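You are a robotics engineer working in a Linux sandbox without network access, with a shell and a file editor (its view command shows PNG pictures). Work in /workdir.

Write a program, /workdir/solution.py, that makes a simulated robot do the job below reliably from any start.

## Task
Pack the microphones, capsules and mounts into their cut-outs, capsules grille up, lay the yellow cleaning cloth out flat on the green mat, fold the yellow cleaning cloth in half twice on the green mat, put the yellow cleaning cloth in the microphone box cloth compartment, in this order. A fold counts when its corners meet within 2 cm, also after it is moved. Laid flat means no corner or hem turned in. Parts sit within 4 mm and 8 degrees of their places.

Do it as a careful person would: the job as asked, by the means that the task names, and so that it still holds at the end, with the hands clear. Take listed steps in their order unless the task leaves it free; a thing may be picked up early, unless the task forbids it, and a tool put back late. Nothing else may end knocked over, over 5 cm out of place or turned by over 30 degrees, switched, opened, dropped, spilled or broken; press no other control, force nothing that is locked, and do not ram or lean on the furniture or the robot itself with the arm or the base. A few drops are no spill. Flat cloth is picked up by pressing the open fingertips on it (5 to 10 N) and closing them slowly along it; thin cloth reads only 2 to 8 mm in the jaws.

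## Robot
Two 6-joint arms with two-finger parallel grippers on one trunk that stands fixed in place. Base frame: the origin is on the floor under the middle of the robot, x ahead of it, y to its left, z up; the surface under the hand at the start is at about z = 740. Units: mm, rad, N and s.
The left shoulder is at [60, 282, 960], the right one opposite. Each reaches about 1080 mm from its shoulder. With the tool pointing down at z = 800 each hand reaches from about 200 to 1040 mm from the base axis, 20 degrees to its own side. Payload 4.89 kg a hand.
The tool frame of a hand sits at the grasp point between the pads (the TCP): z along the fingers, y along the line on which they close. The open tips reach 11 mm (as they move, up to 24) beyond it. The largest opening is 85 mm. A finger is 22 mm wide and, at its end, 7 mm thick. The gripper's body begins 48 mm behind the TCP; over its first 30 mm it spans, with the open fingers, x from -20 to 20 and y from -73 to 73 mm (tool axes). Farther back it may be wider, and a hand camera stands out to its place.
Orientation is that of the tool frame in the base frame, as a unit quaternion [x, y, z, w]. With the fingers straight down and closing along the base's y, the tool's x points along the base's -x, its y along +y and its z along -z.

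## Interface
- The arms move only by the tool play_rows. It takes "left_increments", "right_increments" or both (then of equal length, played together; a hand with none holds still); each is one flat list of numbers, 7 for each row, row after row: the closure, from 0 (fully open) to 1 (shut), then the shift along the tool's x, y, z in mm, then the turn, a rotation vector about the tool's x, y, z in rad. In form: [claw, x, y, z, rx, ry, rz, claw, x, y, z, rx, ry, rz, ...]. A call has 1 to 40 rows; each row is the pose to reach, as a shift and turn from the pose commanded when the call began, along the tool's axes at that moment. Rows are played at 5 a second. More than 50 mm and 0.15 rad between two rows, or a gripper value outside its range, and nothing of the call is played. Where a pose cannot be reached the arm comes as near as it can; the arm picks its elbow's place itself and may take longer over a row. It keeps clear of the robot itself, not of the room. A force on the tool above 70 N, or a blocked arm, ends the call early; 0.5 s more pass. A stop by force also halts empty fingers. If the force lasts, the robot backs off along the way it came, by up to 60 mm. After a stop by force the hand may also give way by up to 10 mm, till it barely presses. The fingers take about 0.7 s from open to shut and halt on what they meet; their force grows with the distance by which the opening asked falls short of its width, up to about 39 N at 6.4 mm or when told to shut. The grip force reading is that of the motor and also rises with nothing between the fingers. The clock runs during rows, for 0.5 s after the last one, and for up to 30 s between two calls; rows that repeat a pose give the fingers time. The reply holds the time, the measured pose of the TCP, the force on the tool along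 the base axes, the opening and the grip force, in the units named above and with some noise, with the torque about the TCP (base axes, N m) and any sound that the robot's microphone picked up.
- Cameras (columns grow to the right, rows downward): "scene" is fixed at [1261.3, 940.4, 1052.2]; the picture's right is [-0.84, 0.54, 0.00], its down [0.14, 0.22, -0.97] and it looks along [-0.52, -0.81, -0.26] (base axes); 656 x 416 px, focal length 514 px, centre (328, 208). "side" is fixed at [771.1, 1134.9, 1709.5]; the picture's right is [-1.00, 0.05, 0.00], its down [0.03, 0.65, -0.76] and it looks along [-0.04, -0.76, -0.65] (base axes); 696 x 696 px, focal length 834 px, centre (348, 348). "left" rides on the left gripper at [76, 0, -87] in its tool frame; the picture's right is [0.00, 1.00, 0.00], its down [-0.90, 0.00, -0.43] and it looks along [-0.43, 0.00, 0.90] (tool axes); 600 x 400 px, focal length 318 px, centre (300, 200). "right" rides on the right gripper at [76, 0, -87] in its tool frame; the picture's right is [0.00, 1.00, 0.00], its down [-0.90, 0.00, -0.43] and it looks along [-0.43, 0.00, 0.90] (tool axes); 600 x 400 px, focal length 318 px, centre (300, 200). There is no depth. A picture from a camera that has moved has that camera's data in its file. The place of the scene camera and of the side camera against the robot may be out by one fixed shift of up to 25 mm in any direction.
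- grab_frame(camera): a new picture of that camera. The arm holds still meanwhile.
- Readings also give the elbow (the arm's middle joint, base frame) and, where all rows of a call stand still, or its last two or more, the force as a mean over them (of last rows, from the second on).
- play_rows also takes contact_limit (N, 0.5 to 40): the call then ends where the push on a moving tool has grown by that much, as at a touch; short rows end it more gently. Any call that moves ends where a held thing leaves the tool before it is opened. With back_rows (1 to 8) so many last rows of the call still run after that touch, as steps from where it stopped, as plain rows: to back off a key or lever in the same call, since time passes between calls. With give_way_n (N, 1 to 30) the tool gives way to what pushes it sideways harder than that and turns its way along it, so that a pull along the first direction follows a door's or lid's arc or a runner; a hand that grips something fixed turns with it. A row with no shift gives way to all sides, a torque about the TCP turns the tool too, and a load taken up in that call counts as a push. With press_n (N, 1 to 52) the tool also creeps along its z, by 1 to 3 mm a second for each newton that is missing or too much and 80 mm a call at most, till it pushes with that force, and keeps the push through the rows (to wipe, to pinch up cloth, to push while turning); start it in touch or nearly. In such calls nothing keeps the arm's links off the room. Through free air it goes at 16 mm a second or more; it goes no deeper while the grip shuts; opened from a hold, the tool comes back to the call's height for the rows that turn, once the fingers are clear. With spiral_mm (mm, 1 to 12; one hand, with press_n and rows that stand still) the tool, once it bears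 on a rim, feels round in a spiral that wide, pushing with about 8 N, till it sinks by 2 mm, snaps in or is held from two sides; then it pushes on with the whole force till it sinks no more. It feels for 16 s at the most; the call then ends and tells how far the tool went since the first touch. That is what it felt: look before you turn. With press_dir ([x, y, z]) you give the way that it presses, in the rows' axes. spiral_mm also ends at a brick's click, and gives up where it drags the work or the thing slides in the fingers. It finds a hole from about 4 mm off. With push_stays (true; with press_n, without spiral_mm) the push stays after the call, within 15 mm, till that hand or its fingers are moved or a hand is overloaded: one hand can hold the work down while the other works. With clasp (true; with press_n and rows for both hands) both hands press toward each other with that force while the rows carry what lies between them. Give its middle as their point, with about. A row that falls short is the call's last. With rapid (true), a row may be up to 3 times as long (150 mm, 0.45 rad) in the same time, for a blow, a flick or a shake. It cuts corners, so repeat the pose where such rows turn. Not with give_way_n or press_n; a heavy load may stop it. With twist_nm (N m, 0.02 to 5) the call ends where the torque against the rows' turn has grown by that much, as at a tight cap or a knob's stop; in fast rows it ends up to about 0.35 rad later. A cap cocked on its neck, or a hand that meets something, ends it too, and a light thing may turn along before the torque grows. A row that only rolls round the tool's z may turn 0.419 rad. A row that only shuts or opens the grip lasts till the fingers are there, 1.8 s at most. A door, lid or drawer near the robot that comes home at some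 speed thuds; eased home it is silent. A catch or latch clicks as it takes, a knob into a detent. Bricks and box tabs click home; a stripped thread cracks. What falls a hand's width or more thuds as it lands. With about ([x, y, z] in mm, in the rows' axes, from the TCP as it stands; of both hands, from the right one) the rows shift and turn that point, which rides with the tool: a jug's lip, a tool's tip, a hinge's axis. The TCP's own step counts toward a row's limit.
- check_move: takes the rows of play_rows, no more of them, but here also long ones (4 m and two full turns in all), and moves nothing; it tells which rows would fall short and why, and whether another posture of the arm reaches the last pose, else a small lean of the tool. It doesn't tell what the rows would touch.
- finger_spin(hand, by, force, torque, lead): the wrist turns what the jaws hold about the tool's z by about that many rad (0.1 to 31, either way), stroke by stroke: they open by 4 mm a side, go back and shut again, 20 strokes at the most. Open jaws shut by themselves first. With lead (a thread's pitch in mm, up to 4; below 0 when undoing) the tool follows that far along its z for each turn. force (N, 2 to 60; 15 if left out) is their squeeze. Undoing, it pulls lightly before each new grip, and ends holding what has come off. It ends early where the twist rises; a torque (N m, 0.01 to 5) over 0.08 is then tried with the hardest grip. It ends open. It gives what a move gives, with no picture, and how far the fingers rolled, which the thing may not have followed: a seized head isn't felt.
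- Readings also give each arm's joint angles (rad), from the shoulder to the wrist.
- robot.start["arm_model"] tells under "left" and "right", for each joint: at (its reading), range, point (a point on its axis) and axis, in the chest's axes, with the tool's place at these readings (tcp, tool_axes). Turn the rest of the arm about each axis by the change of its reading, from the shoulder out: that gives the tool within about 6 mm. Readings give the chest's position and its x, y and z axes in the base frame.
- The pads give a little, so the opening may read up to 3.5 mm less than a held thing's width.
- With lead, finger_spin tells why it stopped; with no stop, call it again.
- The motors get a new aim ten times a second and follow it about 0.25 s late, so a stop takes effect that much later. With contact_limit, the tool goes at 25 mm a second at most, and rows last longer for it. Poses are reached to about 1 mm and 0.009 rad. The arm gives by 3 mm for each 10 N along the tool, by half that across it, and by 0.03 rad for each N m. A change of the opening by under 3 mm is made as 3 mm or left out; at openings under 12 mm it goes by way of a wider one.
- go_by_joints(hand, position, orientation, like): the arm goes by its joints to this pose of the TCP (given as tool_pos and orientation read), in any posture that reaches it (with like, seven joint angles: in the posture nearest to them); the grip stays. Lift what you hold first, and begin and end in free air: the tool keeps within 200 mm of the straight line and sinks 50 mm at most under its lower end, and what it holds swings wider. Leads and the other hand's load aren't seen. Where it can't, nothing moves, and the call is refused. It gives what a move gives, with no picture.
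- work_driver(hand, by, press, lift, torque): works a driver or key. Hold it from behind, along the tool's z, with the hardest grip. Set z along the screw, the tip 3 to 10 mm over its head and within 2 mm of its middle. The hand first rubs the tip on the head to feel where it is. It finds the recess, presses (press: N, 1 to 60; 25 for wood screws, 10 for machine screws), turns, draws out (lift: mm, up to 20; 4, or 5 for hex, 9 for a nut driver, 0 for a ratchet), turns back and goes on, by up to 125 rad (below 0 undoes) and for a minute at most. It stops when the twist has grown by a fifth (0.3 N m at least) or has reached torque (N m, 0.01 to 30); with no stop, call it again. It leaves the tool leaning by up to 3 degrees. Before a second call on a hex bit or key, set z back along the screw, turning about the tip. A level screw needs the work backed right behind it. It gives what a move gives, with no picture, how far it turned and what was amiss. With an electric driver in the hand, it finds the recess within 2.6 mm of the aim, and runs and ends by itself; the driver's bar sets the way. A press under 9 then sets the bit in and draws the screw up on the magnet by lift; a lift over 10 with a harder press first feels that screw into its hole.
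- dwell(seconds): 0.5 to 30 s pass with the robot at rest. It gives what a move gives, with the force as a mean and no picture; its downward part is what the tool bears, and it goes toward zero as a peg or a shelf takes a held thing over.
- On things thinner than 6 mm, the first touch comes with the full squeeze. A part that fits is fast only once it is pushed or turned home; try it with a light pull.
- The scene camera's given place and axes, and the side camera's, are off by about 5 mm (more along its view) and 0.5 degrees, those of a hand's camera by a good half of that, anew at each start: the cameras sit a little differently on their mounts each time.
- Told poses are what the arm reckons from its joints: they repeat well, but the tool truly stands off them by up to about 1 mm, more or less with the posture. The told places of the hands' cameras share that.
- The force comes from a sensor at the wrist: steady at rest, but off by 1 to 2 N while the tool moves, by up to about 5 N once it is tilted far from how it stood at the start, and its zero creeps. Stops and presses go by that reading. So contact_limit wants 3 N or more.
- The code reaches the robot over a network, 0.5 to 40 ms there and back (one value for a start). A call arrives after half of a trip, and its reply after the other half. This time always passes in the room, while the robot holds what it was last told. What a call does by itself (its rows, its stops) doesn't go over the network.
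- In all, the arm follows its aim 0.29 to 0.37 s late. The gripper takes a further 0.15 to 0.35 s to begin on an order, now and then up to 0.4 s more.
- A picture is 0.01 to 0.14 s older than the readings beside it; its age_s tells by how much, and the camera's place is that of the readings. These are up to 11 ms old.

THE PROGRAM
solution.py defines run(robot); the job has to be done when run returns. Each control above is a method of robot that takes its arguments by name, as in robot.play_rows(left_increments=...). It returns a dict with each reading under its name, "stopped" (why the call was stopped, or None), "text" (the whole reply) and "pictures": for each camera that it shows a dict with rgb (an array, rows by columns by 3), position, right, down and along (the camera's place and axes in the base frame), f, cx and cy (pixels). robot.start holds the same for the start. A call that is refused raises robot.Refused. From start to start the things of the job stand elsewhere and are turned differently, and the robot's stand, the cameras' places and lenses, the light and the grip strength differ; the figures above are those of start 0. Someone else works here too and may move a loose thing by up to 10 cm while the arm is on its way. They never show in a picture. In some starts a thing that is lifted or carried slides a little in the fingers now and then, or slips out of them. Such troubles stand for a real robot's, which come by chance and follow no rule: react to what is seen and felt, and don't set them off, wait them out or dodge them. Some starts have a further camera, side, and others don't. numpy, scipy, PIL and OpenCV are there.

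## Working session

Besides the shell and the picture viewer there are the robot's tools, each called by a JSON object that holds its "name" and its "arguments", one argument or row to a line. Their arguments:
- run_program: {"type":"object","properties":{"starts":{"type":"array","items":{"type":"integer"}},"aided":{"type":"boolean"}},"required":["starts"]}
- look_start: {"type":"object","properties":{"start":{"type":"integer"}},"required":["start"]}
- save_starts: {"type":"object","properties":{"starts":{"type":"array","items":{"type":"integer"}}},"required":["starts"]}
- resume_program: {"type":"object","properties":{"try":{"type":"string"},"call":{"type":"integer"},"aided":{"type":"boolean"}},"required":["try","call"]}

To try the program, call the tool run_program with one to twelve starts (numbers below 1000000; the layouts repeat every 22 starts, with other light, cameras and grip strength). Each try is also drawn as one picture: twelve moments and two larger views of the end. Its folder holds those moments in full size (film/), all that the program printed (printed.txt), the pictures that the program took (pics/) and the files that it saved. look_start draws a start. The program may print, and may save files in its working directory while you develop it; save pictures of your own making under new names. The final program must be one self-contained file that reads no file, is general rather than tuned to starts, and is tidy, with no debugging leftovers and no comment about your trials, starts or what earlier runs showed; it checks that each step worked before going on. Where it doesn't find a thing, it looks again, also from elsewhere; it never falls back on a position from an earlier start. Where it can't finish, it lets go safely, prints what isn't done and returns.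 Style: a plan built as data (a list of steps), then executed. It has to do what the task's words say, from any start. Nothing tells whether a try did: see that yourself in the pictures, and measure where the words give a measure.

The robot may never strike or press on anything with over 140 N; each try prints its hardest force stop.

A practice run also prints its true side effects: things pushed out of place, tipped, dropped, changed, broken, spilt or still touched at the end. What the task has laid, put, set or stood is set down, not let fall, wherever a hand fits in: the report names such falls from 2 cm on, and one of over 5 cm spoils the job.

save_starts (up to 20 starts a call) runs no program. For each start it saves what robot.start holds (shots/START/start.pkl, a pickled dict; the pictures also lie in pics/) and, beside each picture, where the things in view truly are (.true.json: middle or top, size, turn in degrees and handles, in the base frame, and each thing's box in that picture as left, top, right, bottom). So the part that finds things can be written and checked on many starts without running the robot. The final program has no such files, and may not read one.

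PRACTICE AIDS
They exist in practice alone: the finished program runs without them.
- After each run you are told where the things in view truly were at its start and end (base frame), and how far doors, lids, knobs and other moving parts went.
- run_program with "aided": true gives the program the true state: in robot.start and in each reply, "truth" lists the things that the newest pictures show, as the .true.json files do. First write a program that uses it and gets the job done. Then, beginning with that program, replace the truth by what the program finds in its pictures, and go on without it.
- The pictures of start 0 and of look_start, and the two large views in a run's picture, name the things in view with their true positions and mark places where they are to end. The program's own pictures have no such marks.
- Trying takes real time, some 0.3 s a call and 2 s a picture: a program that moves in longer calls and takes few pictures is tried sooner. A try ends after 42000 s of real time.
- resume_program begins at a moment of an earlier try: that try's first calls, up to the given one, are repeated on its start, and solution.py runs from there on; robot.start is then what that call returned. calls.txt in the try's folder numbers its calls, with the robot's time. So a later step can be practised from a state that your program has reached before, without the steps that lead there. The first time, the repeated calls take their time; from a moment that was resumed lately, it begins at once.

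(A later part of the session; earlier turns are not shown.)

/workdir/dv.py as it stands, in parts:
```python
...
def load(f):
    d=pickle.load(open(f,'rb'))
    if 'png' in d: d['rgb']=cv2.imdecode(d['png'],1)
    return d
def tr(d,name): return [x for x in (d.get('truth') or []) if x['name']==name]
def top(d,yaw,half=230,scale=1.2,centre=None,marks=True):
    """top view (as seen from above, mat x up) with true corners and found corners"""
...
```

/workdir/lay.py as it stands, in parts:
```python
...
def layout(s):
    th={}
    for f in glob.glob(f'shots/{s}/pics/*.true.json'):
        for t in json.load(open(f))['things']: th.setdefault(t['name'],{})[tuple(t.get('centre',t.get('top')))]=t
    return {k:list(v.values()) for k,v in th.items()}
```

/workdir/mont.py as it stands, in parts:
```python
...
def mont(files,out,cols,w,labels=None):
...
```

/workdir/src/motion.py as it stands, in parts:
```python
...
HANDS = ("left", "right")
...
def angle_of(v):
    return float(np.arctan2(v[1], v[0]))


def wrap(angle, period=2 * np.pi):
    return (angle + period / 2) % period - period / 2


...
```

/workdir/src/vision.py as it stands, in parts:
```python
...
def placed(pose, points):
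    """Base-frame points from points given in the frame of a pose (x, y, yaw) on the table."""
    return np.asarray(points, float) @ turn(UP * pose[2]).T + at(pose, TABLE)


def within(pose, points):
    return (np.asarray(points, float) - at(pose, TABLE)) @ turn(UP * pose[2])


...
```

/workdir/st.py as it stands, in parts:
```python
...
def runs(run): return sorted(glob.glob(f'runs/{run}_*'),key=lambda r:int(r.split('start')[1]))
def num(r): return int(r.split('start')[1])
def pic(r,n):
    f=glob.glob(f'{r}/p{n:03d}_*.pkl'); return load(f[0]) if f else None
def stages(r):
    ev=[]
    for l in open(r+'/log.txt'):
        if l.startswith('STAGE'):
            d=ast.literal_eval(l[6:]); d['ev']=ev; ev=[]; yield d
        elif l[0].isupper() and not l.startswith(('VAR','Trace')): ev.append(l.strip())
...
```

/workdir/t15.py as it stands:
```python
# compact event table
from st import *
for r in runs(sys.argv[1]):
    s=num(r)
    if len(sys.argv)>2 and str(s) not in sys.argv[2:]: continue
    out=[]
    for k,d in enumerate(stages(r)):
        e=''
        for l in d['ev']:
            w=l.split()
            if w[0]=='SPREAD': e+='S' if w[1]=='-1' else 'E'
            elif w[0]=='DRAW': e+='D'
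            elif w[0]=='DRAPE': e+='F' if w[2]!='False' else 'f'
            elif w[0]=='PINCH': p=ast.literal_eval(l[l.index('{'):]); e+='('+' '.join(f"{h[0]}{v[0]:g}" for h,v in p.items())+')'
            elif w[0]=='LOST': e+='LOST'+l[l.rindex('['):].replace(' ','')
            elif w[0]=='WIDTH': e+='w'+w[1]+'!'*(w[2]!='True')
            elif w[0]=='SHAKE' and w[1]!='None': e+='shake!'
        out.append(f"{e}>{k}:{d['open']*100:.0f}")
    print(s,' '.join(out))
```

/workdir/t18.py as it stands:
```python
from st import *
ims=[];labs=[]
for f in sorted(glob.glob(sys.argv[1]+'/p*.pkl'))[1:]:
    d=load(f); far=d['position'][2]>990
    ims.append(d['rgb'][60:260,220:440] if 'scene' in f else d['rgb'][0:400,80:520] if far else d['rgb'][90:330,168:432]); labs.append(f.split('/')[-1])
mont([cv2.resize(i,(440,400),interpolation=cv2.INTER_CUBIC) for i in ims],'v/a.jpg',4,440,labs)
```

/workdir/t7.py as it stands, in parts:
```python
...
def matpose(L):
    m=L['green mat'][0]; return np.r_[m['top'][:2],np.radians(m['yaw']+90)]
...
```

{"name": "resume_program", "arguments": {
  "try": "018_start1",
  "call": 174,
  "aided": true
}}

```text
start 1: the program ran to its end; ended at 393 s after 24 calls; force stops 0; side effects: none; picture: runs/032_start1/film.png
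truly, at the start (base frame, mm): microphone box middle [725.0, 58.0, 754.0], turned -124.0 degrees; pencil microphone middle [788.0, 46.0, 758.0], turned -30.0 degrees; microphone capsule middle [730.0, -39.0, 762.0], turned 56.0 degrees; swivel mount middle [762.0, 100.0, 764.0], turned -38.0 degrees; pencil microphone middle [830.0, 9.0, 758.0], turned -37.0 degrees; microphone capsule middle [778.0, -71.0, 762.0], turned 56.0 degrees; swivel mount middle [715.0, 29.0, 764.0], turned -31.0 degrees; yellow cleaning cloth middle [1033.0, 603.0, 757.0], its own corners [[1017.0, 489.0, 741.0], [1040.0, 585.0, 740.0], [1072.0, 719.0, 743.0], [953.0, 560.0, 742.0]], 29% lying open; green mat top [845.0, 350.0, 740.0], turned -135.0 degrees; microphone box cloth compartment top [777.0, 23.0, 748.0], turned -124.0 degrees; red jack plug middle [661.0, -234.0, 747.0], turned -135.0 degrees; blue jack plug middle [637.0, -258.0, 747.0], turned -135.0 degrees; red jack plug middle [687.0, -209.0, 747.0], turned -135.0 degrees; blue jack plug middle [612.0, -284.0, 747.0], turned -135.0 degrees; red jack lead middle [592.0, -140.0, 743.0]; blue jack lead middle [543.0, -189.0, 743.0]
truly, at the end (base frame, mm): microphone box middle [607.0, 68.0, 754.0], turned -134.0 degrees; pencil microphone middle [546.0, 190.0, 758.0], turned -44.0 degrees; microphone capsule middle [483.0, 124.0, 762.0], turned 44.0 degrees; swivel mount middle [492.0, 52.0, 764.0], turned -135.0 degrees; pencil microphone middle [583.0, 155.0, 759.0], turned -44.0 degrees; microphone capsule middle [518.0, 89.0, 762.0], turned 43.0 degrees; swivel mount middle [448.0, 94.0, 764.0], turned -135.0 degrees; yellow cleaning cloth middle [754.0, 279.0, 743.0], its own corners [[851.0, 294.0, 758.0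], [843.0, 290.0, 741.0], [853.0, 273.0, 741.0], [852.0, 289.0, 752.0]], 27% lying open; green mat top [845.0, 350.0, 740.0], turned -135.0 degrees; microphone box cloth compartment top [653.0, 24.0, 748.0], turned -134.0 degrees; blue jack plug middle [612.0, -284.0, 747.0], turned -135.0 degrees; blue jack lead middle [543.0, -189.0, 743.0]; blue jack plug middle [637.0, -258.0, 747.0], turned -135.0 degrees; red jack plug middle [661.0, -234.0, 747.0], turned -135.0 degrees; red jack lead middle [592.0, -140.0, 743.0]
```

```bash
cd /workdir; cut -c1-200 runs/032_start1/log.txt | tail -n +9; python3 t18.py runs/032_start1
```

```text
  #9 pic p002 left [[881, 220, 757], [683, 405, 749], [675, 410, 741], [880, 221, 751]] 0.46 760.0
  #10 t=359.7 n=6 l [787.1, 315.9, 775.6] F[0.5, -0.2, 0.1] o50.9 g0.1 r [700.0, 232.3, 801.4] F[0.0, -0.7, -0.6] o2.9 g27.0
  #11 pic p003 left [[875, 221, 757], [678, 401, 749], [669, 406, 741], [874, 222, 752]] 0.44 792.0
  #12 t=373.8 n=7 l [786.9, 315.8, 776.4] F[0.1, -0.4, -0.3] o10.9 g33.9
  #13 pic p004 left [[873, 234, 754], [700, 395, 750], [690, 402, 741], [872, 234, 748]] 0.4 792.0
RESULT {} {'left': (10.9, 33.9, 9), 'right': (2.9, 27.4, 9)}
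  #14 t=375.5 n=5 l [788.1, 316.1, 843.4] F[0.1, -0.1, 0.1] o10.9 g33.9 r [700.7, 232.9, 841.8] F[0.2, -0.9, -0.9] o2.9 g26.6
  #15 pic p005 left [[858, 277, 747], [744, 382, 746], [734, 388, 741], [856, 277, 746]] 0.3 844.0
  #16 t=376.8 n=3 l [788.2, 316.1, 925.2] F[0.0, -0.2, -0.1] o10.9 g34.1 r [700.8, 232.6, 923.9] F[-0.6, -1.0, 0.2] o2.9 g27.1
  #17 pic p006 left [[820, 311, 789], [794, 334, 786], [797, 329, 770], [817, 312, 785]] 0.08 926.0
  #18 t=381.5 n=20 l [739.9, 369.1, 771.4] F[1.5, -0.2, 1.1] o10.2 g33.4 r [656.3, 276.7, 773.5] F[1.2, -0.6, -0.1] o2.6 g26.9
LAY None
  #19 pic p007 left [[851, 294, 759], [843, 290, 741], [852, 273, 741], [852, 289, 752]] 0.26 770.0
  #20 t=384.4 n=8 l [729.6, 385.1, 816.1] F[1.2, 0.1, 0.6] o15.7 g0.0 r [644.1, 283.9, 823.0] F[0.4, -1.0, -0.4] o15.7 g0.2
  #21 pic p008 left [[851, 294, 758], [843, 290, 741], [853, 273, 741], [852, 289, 752]] 0.27 758.0
  #22 t=387.4 n=7 l [744.3, 372.3, 884.8] F[0.0, 0.2, -0.1] o15.7 g0.0 r [653.0, 275.3, 886.2] F[0.2, -0.5, -0.5] o15.7 g0.0
  #23 t=393.0 n=20 l [779.4, 243.7, 902.2] F[0.0, 0.1, -0.2] o85.1 g0.0 r [400.0, -377.6, 1062.6] F[0.4, -0.5, -0.4] o85.1 g0.1
  #24 pic p009 left [[851, 294, 758], [843, 290, 741], [853, 273, 741], [852, 289, 752]] 0.27 758.0
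CORNERS (array([[ 42. , -35.4,  18. ],
       [ 39.2, -43.8,   1. ],
       [ 58.3, -48.8,   1. ],
       [ 46.2, -38.2,  12. ]]), 0.27, 18.0)
```

View /workdir/v/a.jpg

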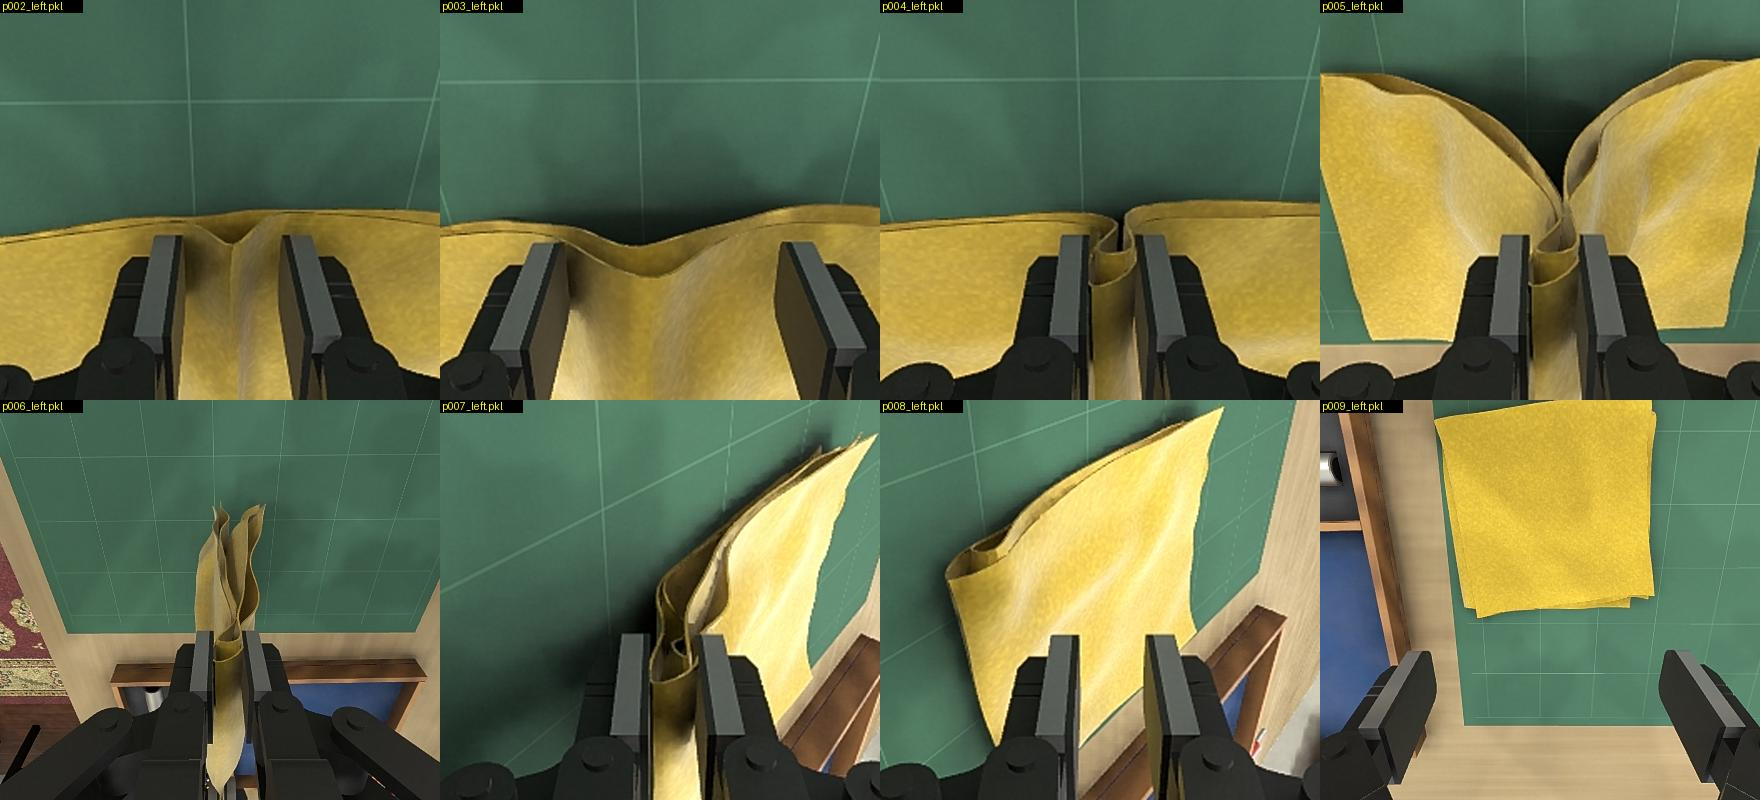

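```bash
cd /workdir
python3 t15.py 018 | cut -c1-210; cat t16.py st.py
```

```text
0 >0:31 D(l1.5)>1:83 S(l0 r1.5)(l1.5)w224>2:96 E(l2 r0.8)w222>3:97 S(l2 r1.5)w227>4:94 E(l1.2 r2)w224>5:98 S(l0.8 r2)LOST[0.0,2.0]>6:34 E(l1.2 r2.5)LOST[1.2,2.5]>7:36 S(l2 r1.2)LOST[2.0,0.8]>8:25
1 >0:29 D(l1.9)>1:67 S(l1.9 r1.6)w224>2:91 E(l1.9 r1.6)w202>3:98 F(l1.9 r1.9)>4:52 F(l1.9 r1.6)>5:35 F(l2.6)>6:23
2 >0:27 D(l2.3)>1:44 S(l2 r2.3)w234>2:62 E(l0 r1.6)(l2)w217>3:96 S(l0.8 r2)w236>4:97 E(l2 r1.6)w233>5:46 D(l2)>6:59 E(l0 r2)(l1.6)w208>7:87 S(l1.2 r2)w242!>8:26
3 >0:28 D(l3.1)>1:45 E(l1.7 r1.9)w234>2:71 S(l1.9 r0.7)w241!>3:95 S(l1.9 r1.7)w215>4:96 E(l0 r1.7)(l1.9)w217>5:97 F(l1.9 r1.9)>6:50 F(l1.9 r1.9)>7:33 F(l3.6 r3.1)>8:29
7 
9 >0:28 D(l3.7)>1:41 E(l2.1 r2.1)w242!>2:45 S(l2.1 r3.7)w202>3:67 E(l2.3 r3.2)w120LOST[2.1,0.0]>4:36 D(l2.1)>5:43 S(l2.1 r2.8)w185>6:47 S(l2.3 r7.6)w155>7:37 S(l3.2 r2.3)w199>8:37
11 >0:24 D(l3.2)>1:37 S(l0 r3.9)(l1.6)w190>2:72 E(l2.1 r2.1)w183>3:87 S(l1.2 r2.8)w245!>4:78 E(l0 r1.6)(l2.1)w198>5:93 S(l1.6 r2.8)w197>6:92 E(l2.1 r0.7)w233>7:99 S(l2.1 r1.6)w219>8:93 F(l2.1 r2.1)>9:50 F(l2.1 
14 >0:20 D(l1.9)>1:43 S(l1.9 r1.9)w151>2:67 E(l1.9 r2.5)>3:35 S(l1.9 r3.7)w143>4:59 E(l1.9 r1.6)w208>5:78 S(l2.5 r4)w153>6:74 S(l3.1 r2.5)w188>7:73 E(l1.9 r2.5)w140>8:88
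15 >0:26 E(l2 r2.3)w242!>1:42 S(l2 r2)w207>2:73 S(l2 r2)w204>3:85 S(l2 r0)(r2)w222>4:93 E(l2 r2)w210>5:93 S(l2 r2.3)w184>6:91 E(l2 r0)(r2)w221>7:96 S(l1.6 r1.6)w198>8:82
17 >0:27 D(l2.8)>1:41 E(l1.9 r1.9)w154>2:63 E(l2.5 r2.8)w172>3:74 S(l1.9 r1.6)w198>4:93 S(l1.9 r1.6)w212>5:89 S(l1.9 r1.9)w207>6:88 S(l1.6 r1.6)w221>7:85 S(l1.9 r1.9)w177>8:82
19 >0:25 D(l1.9)>1:34 S(l0 r2.4)(l1.9)w157>2:72 S(l1.7 r1.9)w202>3:93 S(l1.9 r1.7)w239>4:94 S(l1.7 r1.7)w225>5:88 E(l1.9 r1.7)w214>6:92 S(l1.9 r1.9)w198>7:90 E(l0 r1.9)(l1.7)w221>8:99 F(l1.9 r1.9)>9:51 F(l1.9 r
20 >0:25 D(l1.6)>1:41 E(l2 r1.6)w175>2:92 S(l2 r2)w198>3:95 E(l2 r2)w235>4:96 S(l2 r2.4)w193>5:93 S(l2 r2.4)w195>6:97 F(l2 r2)>7:49 F(l2 r2.4)>8:30 F(l4 r2.8)>9:25
# raw pictures between two stages: t16.py RUN cols width s:k s:k ...  (pictures after stage k-1 up to stage k)
from st import *
ims=[];labs=[]
for a in sys.argv[4:]:
    s,k=map(int,a.split(':')); r=f'runs/{sys.argv[1]}_start{s}'; S=list(stages(r))
    for n in range(S[k-1]['pic']+1,S[k]['pic']+1):
        f=glob.glob(f'{r}/p{n:03d}_*.pkl')[0]; d=load(f); im=d['rgb']
        if 'scene' in f or 'side' in f:
            c=project(d,np.array(tr(d,'yellow cleaning cloth')[0]['own_corners'],float).mean(0)+[0,0,40]).astype(int); x,y=np.clip(c[0]-120,0,im.shape[1]-240),np.clip(c[1]-80,0,im.shape[0]-160)
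            im=cv2.resize(im[y:y+160,x:x+240],None,fx=2.5,fy=2.5,interpolation=cv2.INTER_CUBIC)
        ims.append(im); labs.append(f'{s}:{k} p{n}')
mont(ims,'v/a.jpg',int(sys.argv[2]),int(sys.argv[3]),labs)
from dv import *
from t7 import matpose; from lay import layout
import ast
def runs(run): return sorted(glob.glob(f'runs/{run}_*'),key=lambda r:int(r.split('start')[1]))
def num(r): return int(r.split('start')[1])
def pic(r,n):
    f=glob.glob(f'{r}/p{n:03d}_*.pkl'); return load(f[0]) if f else None
def stages(r):
    ev=[]
    for l in open(r+'/log.txt'):
        if l.startswith('STAGE'):
            d=ast.literal_eval(l[6:]); d['ev']=ev; ev=[]; yield d
        elif l[0].isupper() and not l.startswith(('VAR','Trace')): ev.append(l.strip())
def short(e):
    return e.replace("'left'",'L').replace("'right'",'R').replace(' ','').replace('True','T').replace('False','F').replace('.0,',',').replace('.0]',']')
if __name__=='__main__':
    ims=[];labs=[]
    for r in runs(sys.argv[1]):
        s=num(r)
        if len(sys.argv)>2 and str(s) not in sys.argv[2:]: continue
        m=matpose(layout(s%22)); n=0
        for k,d in enumerate(stages(r)):
            p=pic(r,d['pic']); ims.append(top(p,m[2],240,2.,placed(m,[-10,-30 if k else 200,0]) if d["name"]!="stowed" else None)); labs.append(f"{s}/{k} {d['open']}"); n+=1
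        while len(ims)%12: ims.append(np.zeros((9,9,3),np.uint8)); labs.append('')
    mont(ims,"v/a.jpg",12,166,labs)
```

```bash
cd /workdir; cat > t19.py <<'E'
# t19.py RUN cols w s:k ... : top views of chosen stages
from st import *
ims=[];labs=[]
for a in sys.argv[4:]:
    s,ks=a.split(':'); s=int(s); r=f'runs/{sys.argv[1]}_start{s}'; S=list(stages(r)); m=matpose(layout(s%22))
    for k in map(int,ks.split(',')):
        d=S[k]; p=pic(r,d['pic']); ims.append(top(p,m[2],200,1.,placed(m,[-30,-45,0]))); labs.append(f"{s}/{k} {''.join(e[0]+e[7:9] for e in d['ev'] if e.startswith(('SPREAD','DRAW')))} {d['open']} {d.get('area')} z{[int(c[2]) for c in d['true']]}")
mont(ims,'v/a.jpg',int(sys.argv[2]),int(sys.argv[3]),labs)
E
python3 t19.py 018 7 285 0:2,3,4,5 2:3,4 1:3 3:3,4,5 11:5,6,7,8 15:3,4,5,6,7 17:4,5 19:3,4,5,6,7,8 17:6 20:2,3,4,5,6 1:2 17:7
```

```text
(no output)
```

View /workdir/v/a.jpg

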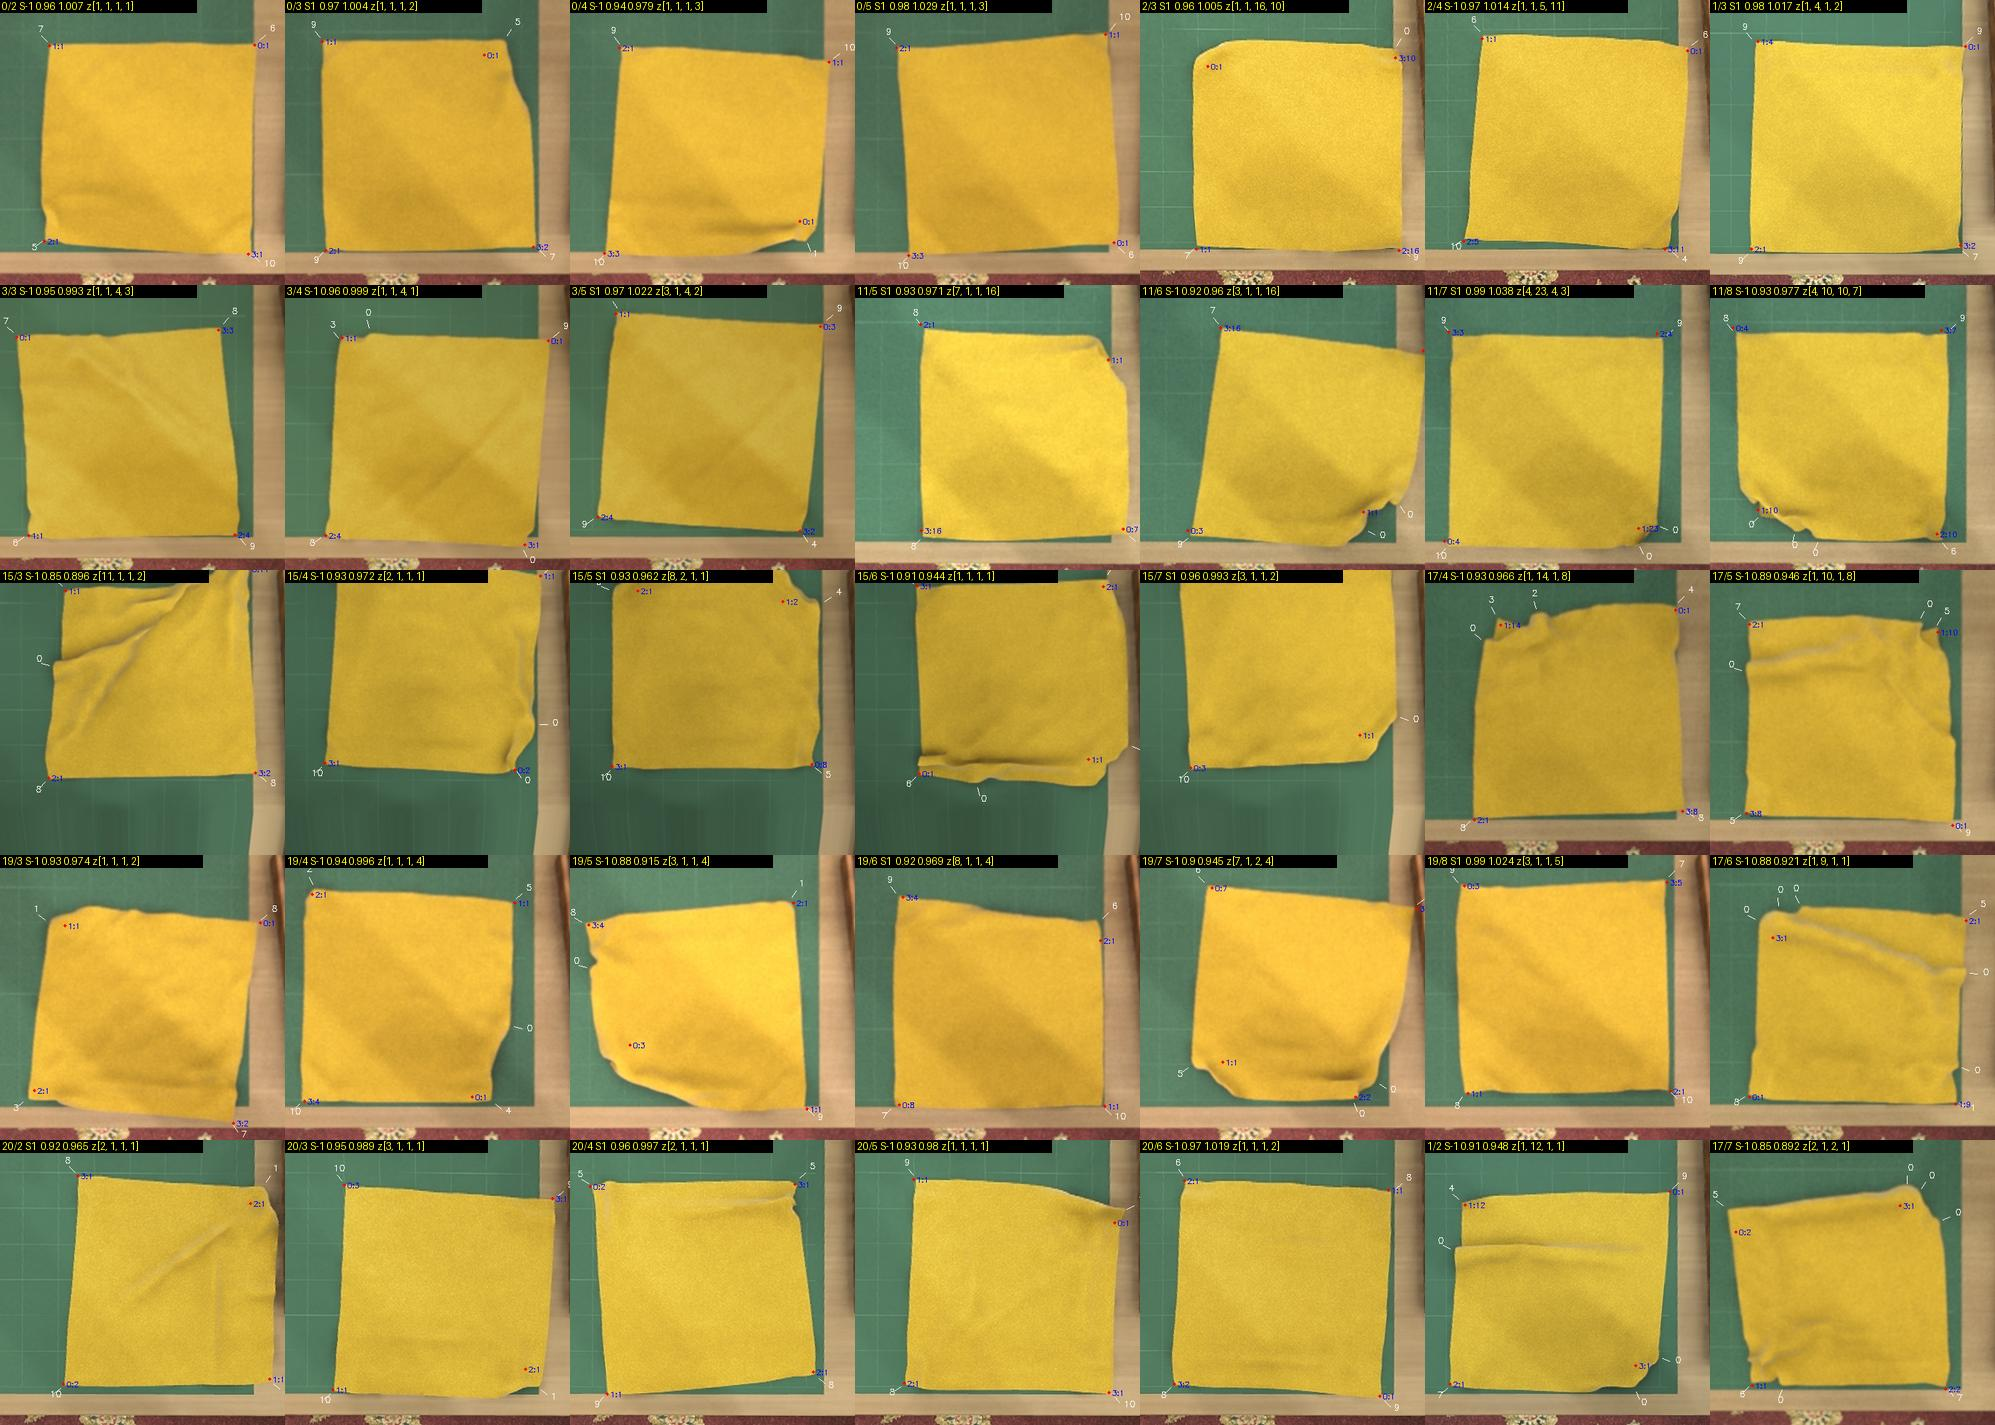

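```bash
cd /workdir; cat > t20.py <<'E'
# hang state: true corners relative to the tips (mat frame) at the first scene picture of each cycle
from st import *
for r in runs(sys.argv[1]):
    s=num(r); S=list(stages(r)); m=matpose(layout(s%22))
    for k in range(1,len(S)):
        ev=[e for e in S[k]['ev'] if e.startswith('SPREAD')]
        if not ev or S[k]['open']<0.88: continue
        fs=[f for n in range(S[k-1]['pic']+1,S[k]['pic']) for f in glob.glob(f'{r}/p{n:03d}_scene.pkl')]
        if not fs: continue
        d=load(fs[-1]); c=tr(d,'yellow cleaning cloth')
        if not c: continue
        C=within(m,np.array(c[0]['own_corners'],float)); out=[]
        for h in HANDS:
            R=Rotation.from_quat(d['reading'][h+'_orientation']).as_matrix(); t=within(m,np.array(d['reading'][h+'_tool_pos'])+24*R[:,2])
            i=np.linalg.norm(C-t,axis=1).argmin(); e=np.array(S[k]['true'][i]); q=min(S[k]['quad'],key=lambda p:np.linalg.norm(p-e[:2]))
            out.append(f"{h[0]} c{i} {(C[i]-t).round().astype(int).tolist()} o{d['reading'][h+'_opening']} line{round(np.degrees(wrap(angle_of(R[:,1])-m[2],np.pi)))} lean{round(np.degrees(np.arccos(-R[2,2])))} -> miss {np.linalg.norm(q-e[:2]):.0f} z{e[2]:.0f}")
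        print(f"{s}/{k} {'S' if ev[0][7]=='-' else 'E'}",' | '.join(out))
E
python3 t20.py 018
```

```text
0/2 S l c2 [-7, 3, -15] o1.5 line-48 lean12 -> miss 11 z1 | r c3 [-8, -4, -27] o1.5 line51 lean15 -> miss 3 z1
0/3 E l c1 [5, 6, -19] o2.0 line44 lean0 -> miss 5 z1 | r c0 [46, -9, -14] o0.5 line-45 lean13 -> miss 42 z1
0/4 S l c3 [-7, 17, -15] o2.0 line-49 lean11 -> miss 12 z3 | r c0 [1, 0, -15] o1.5 line40 lean14 -> miss 36 z1
0/5 E l c2 [10, 20, -6] o0.8 line45 lean0 -> miss 1 z1 | r c1 [6, -7, -17] o2.0 line-45 lean13 -> miss 4 z1
1/2 S l c2 [-11, 14, -10] o1.9 line81 lean10 -> miss 10 z1 | r c3 [18, 1, -20] o1.6 line-53 lean26 -> miss 39 z1
1/3 E l c1 [5, 8, -13] o1.9 line86 lean0 -> miss 6 z4 | r c0 [-6, -14, -25] o1.6 line-69 lean26 -> miss 3 z1
2/3 E l c0 [1, 1, -9] o2.0 line49 lean0 -> miss 43 z1 | r c3 [3, -25, -12] o1.6 line-26 lean21 -> miss 17 z10
2/4 S l c2 [-3, 19, -14] o0.8 line-46 lean12 -> miss 2 z5 | r c3 [-17, 0, -6] o2.0 line42 lean25 -> miss 13 z11
3/3 S l c1 [-5, 4, -17] o1.7 line-89 lean11 -> miss 6 z1 | r c2 [-13, -9, -16] o0.5 line87 lean24 -> miss 9 z4
3/4 S l c2 [-14, 14, -4] o1.9 line88 lean12 -> miss 3 z4 | r c3 [-29, 3, -12] o1.7 line88 lean32 -> miss 10 z1
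3/5 E l c1 [20, -1, 14] o1.9 line88 lean0 -> miss 6 z1 | r c0 [-8, -2, -34] o1.7 line-68 lean26 -> miss 7 z3
11/5 E l c2 [11, -4, -1] o2.1 line45 lean0 -> miss 8 z1 | r c1 [20, -11, -37] o1.6 line21 lean20 -> miss 39 z1
11/6 S l c0 [0, 11, -12] o1.6 line-49 lean8 -> miss 3 z3 | r c1 [-21, 15, -5] o2.8 line38 lean24 -> miss 64 z1
11/7 E l c3 [6, 11, -14] o2.1 line45 lean0 -> miss 5 z3 | r c2 [14, -13, -6] o0.5 line-45 lean27 -> miss 7 z4
11/8 S l c1 [-10, 10, -6] o2.1 line-41 lean11 -> miss 31 z10 | r c2 [-33, 6, -5] o1.2 line47 lean27 -> miss 15 z10
14/8 E l c1 [-21, -15, -65] o1.9 line56 lean9 -> miss 143 z1 | r c0 [14, -2, -13] o2.5 line-88 lean15 -> miss 6 z1
15/4 S l c3 [-8, 9, -16] o2.0 line-46 lean0 -> miss 4 z1 | r c0 [-25, -6, -1] o2.0 line47 lean0 -> miss 16 z2
15/5 E l c2 [1, 1, -12] o2.0 line45 lean0 -> miss 55 z1 | r c1 [9, 5, -28] o2.0 line-45 lean0 -> miss 75 z2
15/6 S l c0 [-9, 15, -11] o2.0 line-50 lean0 -> miss 8 z1 | r c1 [-3, 2, 7] o2.3 line62 lean0 -> miss 67 z1
15/7 E l c3 [7, 7, -17] o2.0 line47 lean0 -> miss 4 z2 | r c2 [2, -17, 3] o2.0 line-43 lean0 -> miss 6 z1
17/4 S l c2 [-18, 11, -13] o1.9 line88 lean7 -> miss 7 z1 | r c3 [2, -16, -16] o1.6 line72 lean15 -> miss 5 z8
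17/5 S l c3 [-10, 14, -10] o1.9 line89 lean10 -> miss 7 z8 | r c0 [-18, -5, -18] o1.6 line-87 lean17 -> miss 12 z1
17/6 S l c0 [-7, 11, -14] o1.9 line86 lean9 -> miss 7 z1 | r c1 [-12, -6, -8] o1.9 line86 lean17 -> miss 4 z9
19/3 S l c2 [6, 14, -25] o1.7 line-62 lean9 -> miss 22 z1 | r c3 [-2, -3, -18] o1.9 line68 lean26 -> miss 4 z2
19/4 S l c3 [-2, 12, -17] o1.9 line-45 lean13 -> miss 4 z4 | r c0 [-34, 11, -2] o1.7 line45 lean26 -> miss 32 z1
19/5 S l c0 [-4, 4, -53] o1.7 line-42 lean12 -> miss 69 z3 | r c1 [-33, -9, -18] o1.7 line45 lean26 -> miss 15 z1
19/6 E l c3 [11, 9, -16] o1.9 line47 lean0 -> miss 11 z4 | r c2 [-11, -18, -38] o1.7 line-45 lean28 -> miss 24 z1
19/7 S l c1 [-1, 6, -21] o1.9 line-45 lean8 -> miss 67 z1 | r c2 [-22, 27, -14] o1.9 line39 lean24 -> miss 26 z2
19/8 E l c0 [13, -3, -13] o1.7 line46 lean0 -> miss 12 z3 | r c3 [12, -5, -19] o1.9 line-48 lean27 -> miss 4 z5
20/2 E l c3 [12, 5, -14] o2.0 line-90 lean1 -> miss 2 z1 | r c2 [17, -5, -43] o1.6 line62 lean7 -> miss 45 z1
20/3 S l c1 [-9, 3, -17] o2.0 line90 lean10 -> miss 5 z1 | r c2 [-1, 11, -29] o2.0 line65 lean9 -> miss 45 z1
20/4 E l c0 [14, 1, -14] o2.0 line-89 lean3 -> miss 5 z2 | r c3 [10, -1, -18] o2.8 line89 lean7 -> miss 9 z1
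20/5 S l c2 [-6, 11, -12] o2.0 line-90 lean10 -> miss 8 z1 | r c3 [-13, -9, -12] o2.4 line88 lean9 -> miss 4 z1
20/6 S l c3 [-7, 6, -16] o2.0 line-89 lean11 -> miss 6 z2 | r c0 [-11, -7, -12] o2.4 line87 lean9 -> miss 1 z1
```

```bash
cd /workdir
cat src/vision.py src/kit.py
```

```text
# ---------------------------------------------------------------- pictures

def project(picture, points):
    """Pixels at which the picture shows these points."""
    rel = np.asarray(points, float) - picture["position"]
    depth = np.maximum(rel @ picture["along"], 1e-3)
    return np.stack([picture["cx"] + picture["f"] * (rel @ picture["right"]) / depth,
                     picture["cy"] + picture["f"] * (rel @ picture["down"]) / depth], -1) - 0.5


def rays(picture, pixels):
    pixels = np.asarray(pixels, float) + 0.5
    return (picture["along"] + (pixels[..., :1] - picture["cx"]) / picture["f"] * picture["right"]
            + (pixels[..., 1:] - picture["cy"]) / picture["f"] * picture["down"])


def on_level(picture, pixels, z):
    """Where the rays through these pixels meet the level z."""
    ray = rays(picture, pixels)
    return picture["position"] + ray * ((z - picture["position"][2]) / np.minimum(ray[..., 2:], -1e-3))


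def remounted(picture, error):
    """The picture with its camera shifted and turned by this error of its mount."""
    axes = np.c_[picture["right"], picture["down"], picture["along"]]
    right, down, along = (axes @ turn(error[3:])).T
    return dict(picture, position=picture["position"] + axes @ error[:3], right=right, down=down, along=along)


def sample(image, pixels):
    pixels = np.asarray(pixels, np.float32)
    return cv2.remap(image, pixels[..., 0], pixels[..., 1], cv2.INTER_LINEAR, borderMode=cv2.BORDER_REPLICATE)


def in_sight(picture, pixels, border=2.0):
    """Which of these pixels lie in the picture and are not hidden by the fingers."""
    height, width = picture["rgb"].shape[:2]
    column, row = pixels[..., 0], pixels[..., 1]
    inside = (column > border) & (column < width - 1 - border) & (row > border) & (row < height - 1 - border)
    side, down = (column - picture["cx"]) / picture["f"], (row - picture["cy"]) / picture["f"]
    if picture.get("opening", FULL_OPEN) < FULL_OPEN:
        return inside & (down < 0.04)
    return inside & ((down < 0.125) | (abs(side) < 0.31))


def placed(pose, points):
    """Base-frame points from points given in the frame of a pose (x, y, yaw) on the table."""
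    return np.asarray(points, float) @ turn(UP * pose[2]).T + at(pose, TABLE)


def within(pose, points):
    return (np.asarray(points, float) - at(pose, TABLE)) @ turn(UP * pose[2])


class Chart:
    """A picture redrawn as seen from straight above, true to scale at one height over the table."""

    def __init__(self, picture, pose, half, height=0.0, scale=2.0):
        self.pose, self.half, self.height, self.scale = pose, half, height, scale
        count = int(round(2 * half / scale)) + 1
        self.points = self.point(np.dstack(np.meshgrid(np.arange(count), np.arange(count))))
        pixels = project(picture, self.points)
        self.seen = in_sight(picture, pixels)
        self.rgb = sample(picture["rgb"].astype(np.float32), pixels)
        self.hue = self.rgb / (self.rgb.sum(2, keepdims=True) + 10.0)

    def point(self, cells):
        flat = np.asarray(cells, float) * self.scale - self.half
        return placed(self.pose, np.concatenate([flat, np.full_like(flat[..., :1], self.height)], -1))

    def cell(self, points):
        return (within(self.pose, points)[..., :2] + self.half) / self.scale

    def shows(self, colour):
        red, green, blue = np.moveaxis(self.hue, 2, 0)
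        return self.seen & {
            "blue": (blue - red > 0.09) & (blue - green > 0.03),
            "green": (green - red > 0.05) & (green - blue > 0.04),
            "yellow": (green - blue > 0.19) & (red > green),
            "wood": (red - blue > 0.09) & (green - blue > 0.025) & (green - blue < 0.17) & (red - green < 0.17),
            "grey": (abs(red - blue) < 0.08) & (abs(green - (red + blue) / 2) < 0.03),
        }[colour]


def match(picture, around, half, height, colours, pattern):
    """The pose round this point at which the pattern's weights, one layer for each colour, suit the picture best."""
    scale, reach = 5.0, 56
    chart = Chart(picture, np.r_[around[:2], 0.0], half + scale * reach, height, scale)
    layers = [chart.shows(colour).astype(np.float32) for colour in colours]
    grid = np.dstack(np.meshgrid(*[np.arange(-reach, reach + 1) * scale] * 2))
    best, pose = 0.45, None
    for yaw in np.radians(np.arange(0, 360, 4)):
        weights = np.float32(pattern(*np.moveaxis(grid @ turn(UP * yaw)[:2, :2], 2, 0)))
        score = sum(cv2.matchTemplate(layer, weight, cv2.TM_CCORR) for layer, weight in zip(layers, weights))
        _, top, _, cell = cv2.minMaxLoc(score / np.maximum(weights, 0).sum())
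        if top > best:
            best, pose = top, np.r_[chart.point(np.add(cell, reach))[:2], yaw]
    return pose


def blobs(mask, least):
    """The connected parts of the mask with at least so many cells, largest first."""
    labels, _ = ndimage.label(mask)
    sizes = np.bincount(labels.ravel())[1:]
    return [labels == index + 1 for index in np.argsort(-sizes) if sizes[index] >= least]


# ---------------------------------------------------------------- outlines

SHADES = {"red": (1, 0, 0), "less red": (-1, 0, 0), "blue": (0, 0, 1), "warm": (0.5, 0, -0.5), "cool": (-0.7, 0, 0.7)}


def side(start, end, count, heights, shade):
    """Points of a straight edge with the outside to its right.

    Each is (x, y, normal x, normal y, height seen from outside, height seen from inside, shade),
    where the shade is the mix of colours that is stronger on the outside.
    """
    normal = np.cross(unit(at(np.subtract(end, start), 0)), UP)[:2]
    return [(*point, *normal, *heights, *SHADES[shade]) for point in np.linspace(start, end, count)]


def rectangle(middle, half, inset, spacing, heights, shade):
    points = []
    for quarter in range(4):
        out, along = heading(quarter * np.pi / 2)[:2], heading((quarter + 1) * np.pi / 2)[:2]
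        reach = abs(along) @ half - inset
        centre = np.add(middle, out * (abs(out) @ half))
        count = int(np.clip(2 * reach / spacing, 5, 12))
        points += side(centre - along * reach, centre + along * reach, count, heights, shade)
    return points


def circle(middle, radius, heights, shade, sense=1.0):
    normals = [heading(angle)[:2] for angle in np.arange(16) * np.pi / 8]
    return [(*(middle + radius * n), *(sense * n), *heights, *SHADES[shade]) for n in normals]


def find_edges(picture, outline, pose, reach):
    """For each point of the outline, the strongest fitting edge within `reach` pixels."""
    normals = np.c_[outline[:, 2:4], np.zeros(len(outline))]
    outside = ((within(pose, picture["position"])[:2] - outline[:, :2]) * outline[:, 2:4]).sum(1) > 0
    points = np.c_[outline[:, :2], np.where(outside, outline[:, 4], outline[:, 5])]
    pixels = project(picture, placed(pose, points))
    along = project(picture, placed(pose, points + np.cross(UP, normals))) - pixels
    along /= np.linalg.norm(along, axis=1, keepdims=True)
    across = along[:, ::-1] * [-1, 1]
    across *= np.sign(((project(picture, placed(pose, points + normals)) - pixels) * across).sum(1))[:, None]
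    offsets = np.arange(-reach - 1, reach + 1.01, 0.5)
    line = pixels[:, None] + offsets[:, None] * across[:, None]
    rgb = picture["rgb"].astype(np.float32)
    colours = sum(sample(rgb, line + shift * along[:, None]) for shift in (-1.5, 0, 1.5)) / 3
    profile = (colours * outline[:, None, 6:]).sum(2)
    rise = profile[:, 2:] - profile[:, :-2]
    peak = np.clip(rise.argmax(1), 1, rise.shape[1] - 2)
    before, top, after = (rise[np.arange(len(peak)), peak + shift] for shift in (-1, 0, 1))
    offset = offsets[peak + 1] + 0.25 * (before - after) / np.minimum(before - 2 * top + after, -1e-6)
    visible = in_sight(picture, pixels, reach + 3)
    found = visible & (top >= np.maximum(np.maximum(before, after), 0.045 * colours.mean((1, 2)) + 0.5))
    return points[found], (pixels + offset[:, None] * across)[found], across[found], visible.sum()


def tamed(misses):
    """Residuals in which the outliers count for little."""
    return np.sign(misses) * np.sqrt(np.log1p(misses ** 2))


def fit_outline(pictures, outline, pose, reaches=(6, 3, 2), calibrate=False):
    """Pose of an outline that suits the pictures, the share of it confirmed, and the camera's error."""
    spread = np.array([20, 20, 0.3] + [2.0, 2.0, 4.0, 0.003, 0.003, 0.003] * calibrate)
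    guess = np.r_[pose[:3], np.zeros(6 * calibrate)]
    value = guess

    def views(value):
        return [remounted(picture, value[3:]) for picture in pictures] if calibrate else pictures

    def misses(value, edges):
        return np.concatenate([((project(view, placed(value, points)) - pixels) * across).sum(1)
                               for view, (points, pixels, across, _) in zip(views(value), edges)])

    for reach in reaches:
        edges = [find_edges(view, outline, value, reach) for view in views(value)]
        value = optimize.least_squares(lambda v: np.r_[tamed(misses(v, edges) / (0.2 * reach)), (v - guess) / spread],
                                       value, x_scale=spread).x
    share = (abs(misses(value, edges)) < 1.0).sum() / max(sum(edge[3] for edge in edges), 12)
    return value[:3], share, value[3:]


# ---------------------------------------------------------------- the box and its parts

FLOOR, FOAM, RIM = 8.0, 18.0, 28.0            # heights over the table
BOX_HALF, INNER_HALF = (125.0, 170.0), (119.0, 164.0)
DIVIDER, COMPARTMENT = -40.5, 63.0            # along the box's y
CUT_OUTS = {                                  # x, y, and the yaw of the part's long side
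    "microphone": [(-45.4, -78.5, 0.0), (-45.4, -128.5, 0.0)],
    "capsule": [(45.8, -78.5, 0.0), (45.8, -128.5, 0.0)],
    "mount": [(90.8, -73.5, np.pi / 2), (90.8, -133.5, np.pi / 2)],
}
SIZES = {"microphone": (120.0, 20.0, 20.0), "capsule": (21.0, 21.0, 28.0), "mount": (32.0, 20.0, 33.0)}


def box_outline():
    points = rectangle((0, -103.4), (118.5, 60.1), 18, 12, (RIM, FOAM), "warm")
    points += rectangle((0, 62.8), (118.5, 100.8), 18, 12, (RIM, FLOOR), "warm")
    for x, y, _ in CUT_OUTS["microphone"]:
        points += rectangle((x, y), (61.0, 11.1), 3, 8, (FOAM, FOAM), "red")
    for x, y, _ in CUT_OUTS["capsule"]:
        points += circle((x, y), 10.8, (FOAM, FOAM), "red")
    for x, y, _ in CUT_OUTS["mount"]:
        points += rectangle((x, y), (10.4, 16.5), 3, 8, (FOAM, FOAM), "red")
    return np.array(points)


def find_box(picture, around, half):
    """Rough pose of the box from its blue, grey and wooden areas, or None."""
    def pattern(x, y):
        inner = (abs(x) < INNER_HALF[0]) & (abs(y) < INNER_HALF[1])
        rim = (abs(x) < BOX_HALF[0] + 12) & (abs(y) < BOX_HALF[1] + 12) & ~inner
        return [(inner & (y > DIVIDER)) - 2.0 * rim, (inner & (y < DIVIDER)) - 2.0 * rim, 3.0 * (inner & (abs(y - DIVIDER) < 4))]

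    return match(picture, around, half, FOAM, ("blue", "grey", "wood"), pattern)


Part = namedtuple("Part", "kind pose level")


def top_outline(kind, level):
    """The edges of a part's top that show on any ground: grille, stud, or the two ends."""
    top = (level + SIZES[kind][2],) * 2
    if kind == "capsule":
        return np.array(circle((0, 0), 8.6, top, "red"))
    if kind == "mount":
        return np.array(circle((0, 0), 4.8, top, "less red"))
    return np.array(side((59.5, -3), (59.5, 3), 6, top, "less red") + side((-59.5, 3), (-59.5, -3), 6, top, "less red"))


def level_at(box, point):
    """Height over the table of what a part stands on at this point."""
    x, y, _ = within(box, point)
    if abs(x) > BOX_HALF[0] or abs(y) > BOX_HALF[1]:
        return 0.0
    sunk = any(np.hypot(x - cut[0], y - cut[1]) < 6 for cuts in CUT_OUTS.values() for cut in cuts)
    return FLOOR if sunk or y > DIVIDER else FOAM


def peaks(score, least, apart):
    rows, columns = np.nonzero((score > least) & (score == ndimage.maximum_filter(score, apart)))
    return sorted(zip(columns, rows), key=lambda cell: -score[cell[::-1]])[:6]


def rings(light):
    """Cells round which the bright ring of a capsule shows."""
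    x, y = np.meshgrid(*[np.arange(-14, 15)] * 2)
    radius, sector = np.hypot(x, y), np.floor(np.arctan2(y, x) * 4 / np.pi) % 8
    steps = []
    for index in range(8):
        bands = [(sector == index) & (abs(radius - middle) < 0.9) for middle in (9.6, 5.5, 13.0)]
        ring, inside, outside = (cv2.filter2D(light, -1, (band / band.sum()).astype(np.float32)) for band in bands)
        steps.append(ring - np.maximum(inside, outside))
    return peaks(np.sort(steps, axis=0)[1:4].mean(0), 0.3, 11)


def studs(light, chart, compartment):
    """Cells at which the stud of a mount shows: a bright spot that is brass, or sits on black amid the blue."""
    red, green, blue = np.moveaxis(cv2.blur(chart.hue, (3, 3)), 2, 0)
    brass = (green - blue > 0.07 + 0.8 * (red - green)) & (green - blue > 0.13) & (red > green) & (light > 1.2)
    black = compartment & (abs(blue - red) < 0.07) & (light < 0.9)
    brassy, on_black, dark = (ndimage.uniform_filter(mask.astype(float), size)
                              for mask, size in ((brass, 15), (black, 31), ((light < 1.25) & chart.seen, 25)))
    glow = ndimage.gaussian_filter(np.minimum(light, 2.2) + brass, 3.0)
    return peaks(glow * ((brassy > 0.02) | (on_black > 0.15)) * (dark > 0.5), 1.4, 21)


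def mount_pose(picture, middle, level, on_blue):
    """The pose round this stud at which the base's edges and the bright ends of the cross-bolt show best."""
    base = np.array(rectangle((0, 0), (15.8, 9.8), 2, 3, (level + 0.5, level + 13.5), "cool" if on_blue else "blue"))
    red = cv2.blur(picture["rgb"][..., 0].astype(np.float32), (5, 5))
    poses, edges, bolts = [np.r_[middle[:2], yaw] for yaw in np.arange(24) * np.pi / 24], [], []
    for pose in poses:
        points, pixels, _, _ = find_edges(picture, base, pose, 3)
        edges.append((np.linalg.norm(project(picture, placed(pose, points)) - pixels, axis=1) < 1.5).sum())
        bolts.append(sample(red, project(picture, placed(pose, [[[0, -8, level + 23], [0, 8, level + 23]]]))).min())
    pose = poses[np.argmax(np.array(edges) + (4.0 if on_blue else 30.0) * np.array(bolts) / max(max(bolts), 1.0))]
    return fit_outline([picture], np.r_[top_outline("mount", level), base], pose, (3, 2))[0] if on_blue else pose


def find_parts(picture, box):
    """The parts that the picture shows standing, or for a microphone lying, in or beside the box."""
    chart = Chart(picture, box, 290.0, FLOOR + 24.0, 1.0)
    local = within(box, chart.points)
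    inner = chart.seen & (abs(local[..., :2]) < INNER_HALF).all(2)
    if inner.sum() < 1000:
        return []
    light = (chart.rgb[..., 0] / np.median(chart.rgb[..., :2][inner]) * chart.seen).astype(np.float32)
    guesses = []
    metal = (light > 1.3) & (abs(chart.hue[..., 0] - chart.hue[..., 2] - 0.035) < 0.09)
    metal = ndimage.binary_opening(ndimage.binary_closing(metal, np.ones((4, 4))), np.ones((4, 4)))
    for blob in blobs(metal, 600):
        cell, size, degrees = cv2.minAreaRect(cv2.findNonZero(blob.astype(np.uint8)))
        if 100 < max(size) < 145 and min(size) < 32:
            guesses.append(("microphone", cell, box[2] + np.radians(degrees + 90 * (size[1] > size[0]))))
    guesses += [("capsule", cell, 0.0) for cell in rings(light)]
    guesses += [("mount", cell, 0.0) for cell in studs(light, chart, inner & (local[..., 1] > DIVIDER + 10))]
    parts = []
    for kind, cell, yaw in guesses:
        pixel = project(picture, chart.point(cell))
        level = level_at(box, on_level(picture, pixel, TABLE + FLOOR + SIZES[kind][2]))
        middle = on_level(picture, pixel, TABLE + level + SIZES[kind][2] - 5.0 * (kind == "microphone"))
        if any(clearance(middle, part.pose, np.divide(SIZES[part.kind][:2], 2)) < 6 for part in parts):
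            continue
        pose, share, _ = fit_outline([picture], top_outline(kind, level), np.r_[middle[:2], yaw], (5, 3, 2))
        if kind == "microphone":
            pose = np.r_[(middle + heading(yaw) * (heading(yaw) @ at(pose - middle, 0)))[:2], yaw]
        if share > {"microphone": 0.45, "capsule": 0.8, "mount": 0.3}[kind]:
            if kind == "mount":
                pose = mount_pose(picture, pose, level, level == FLOOR and within(box, middle)[1] > DIVIDER)
            parts.append(Part(kind, pose, level))
    return parts


def clearance(points, pose, half):
    """Distance of the points from a rectangle, negative inside."""
    excess = abs(within(pose, points)[..., :2]) - half
    return np.linalg.norm(np.maximum(excess, 0), axis=-1) + np.minimum(excess.max(-1), 0)
```

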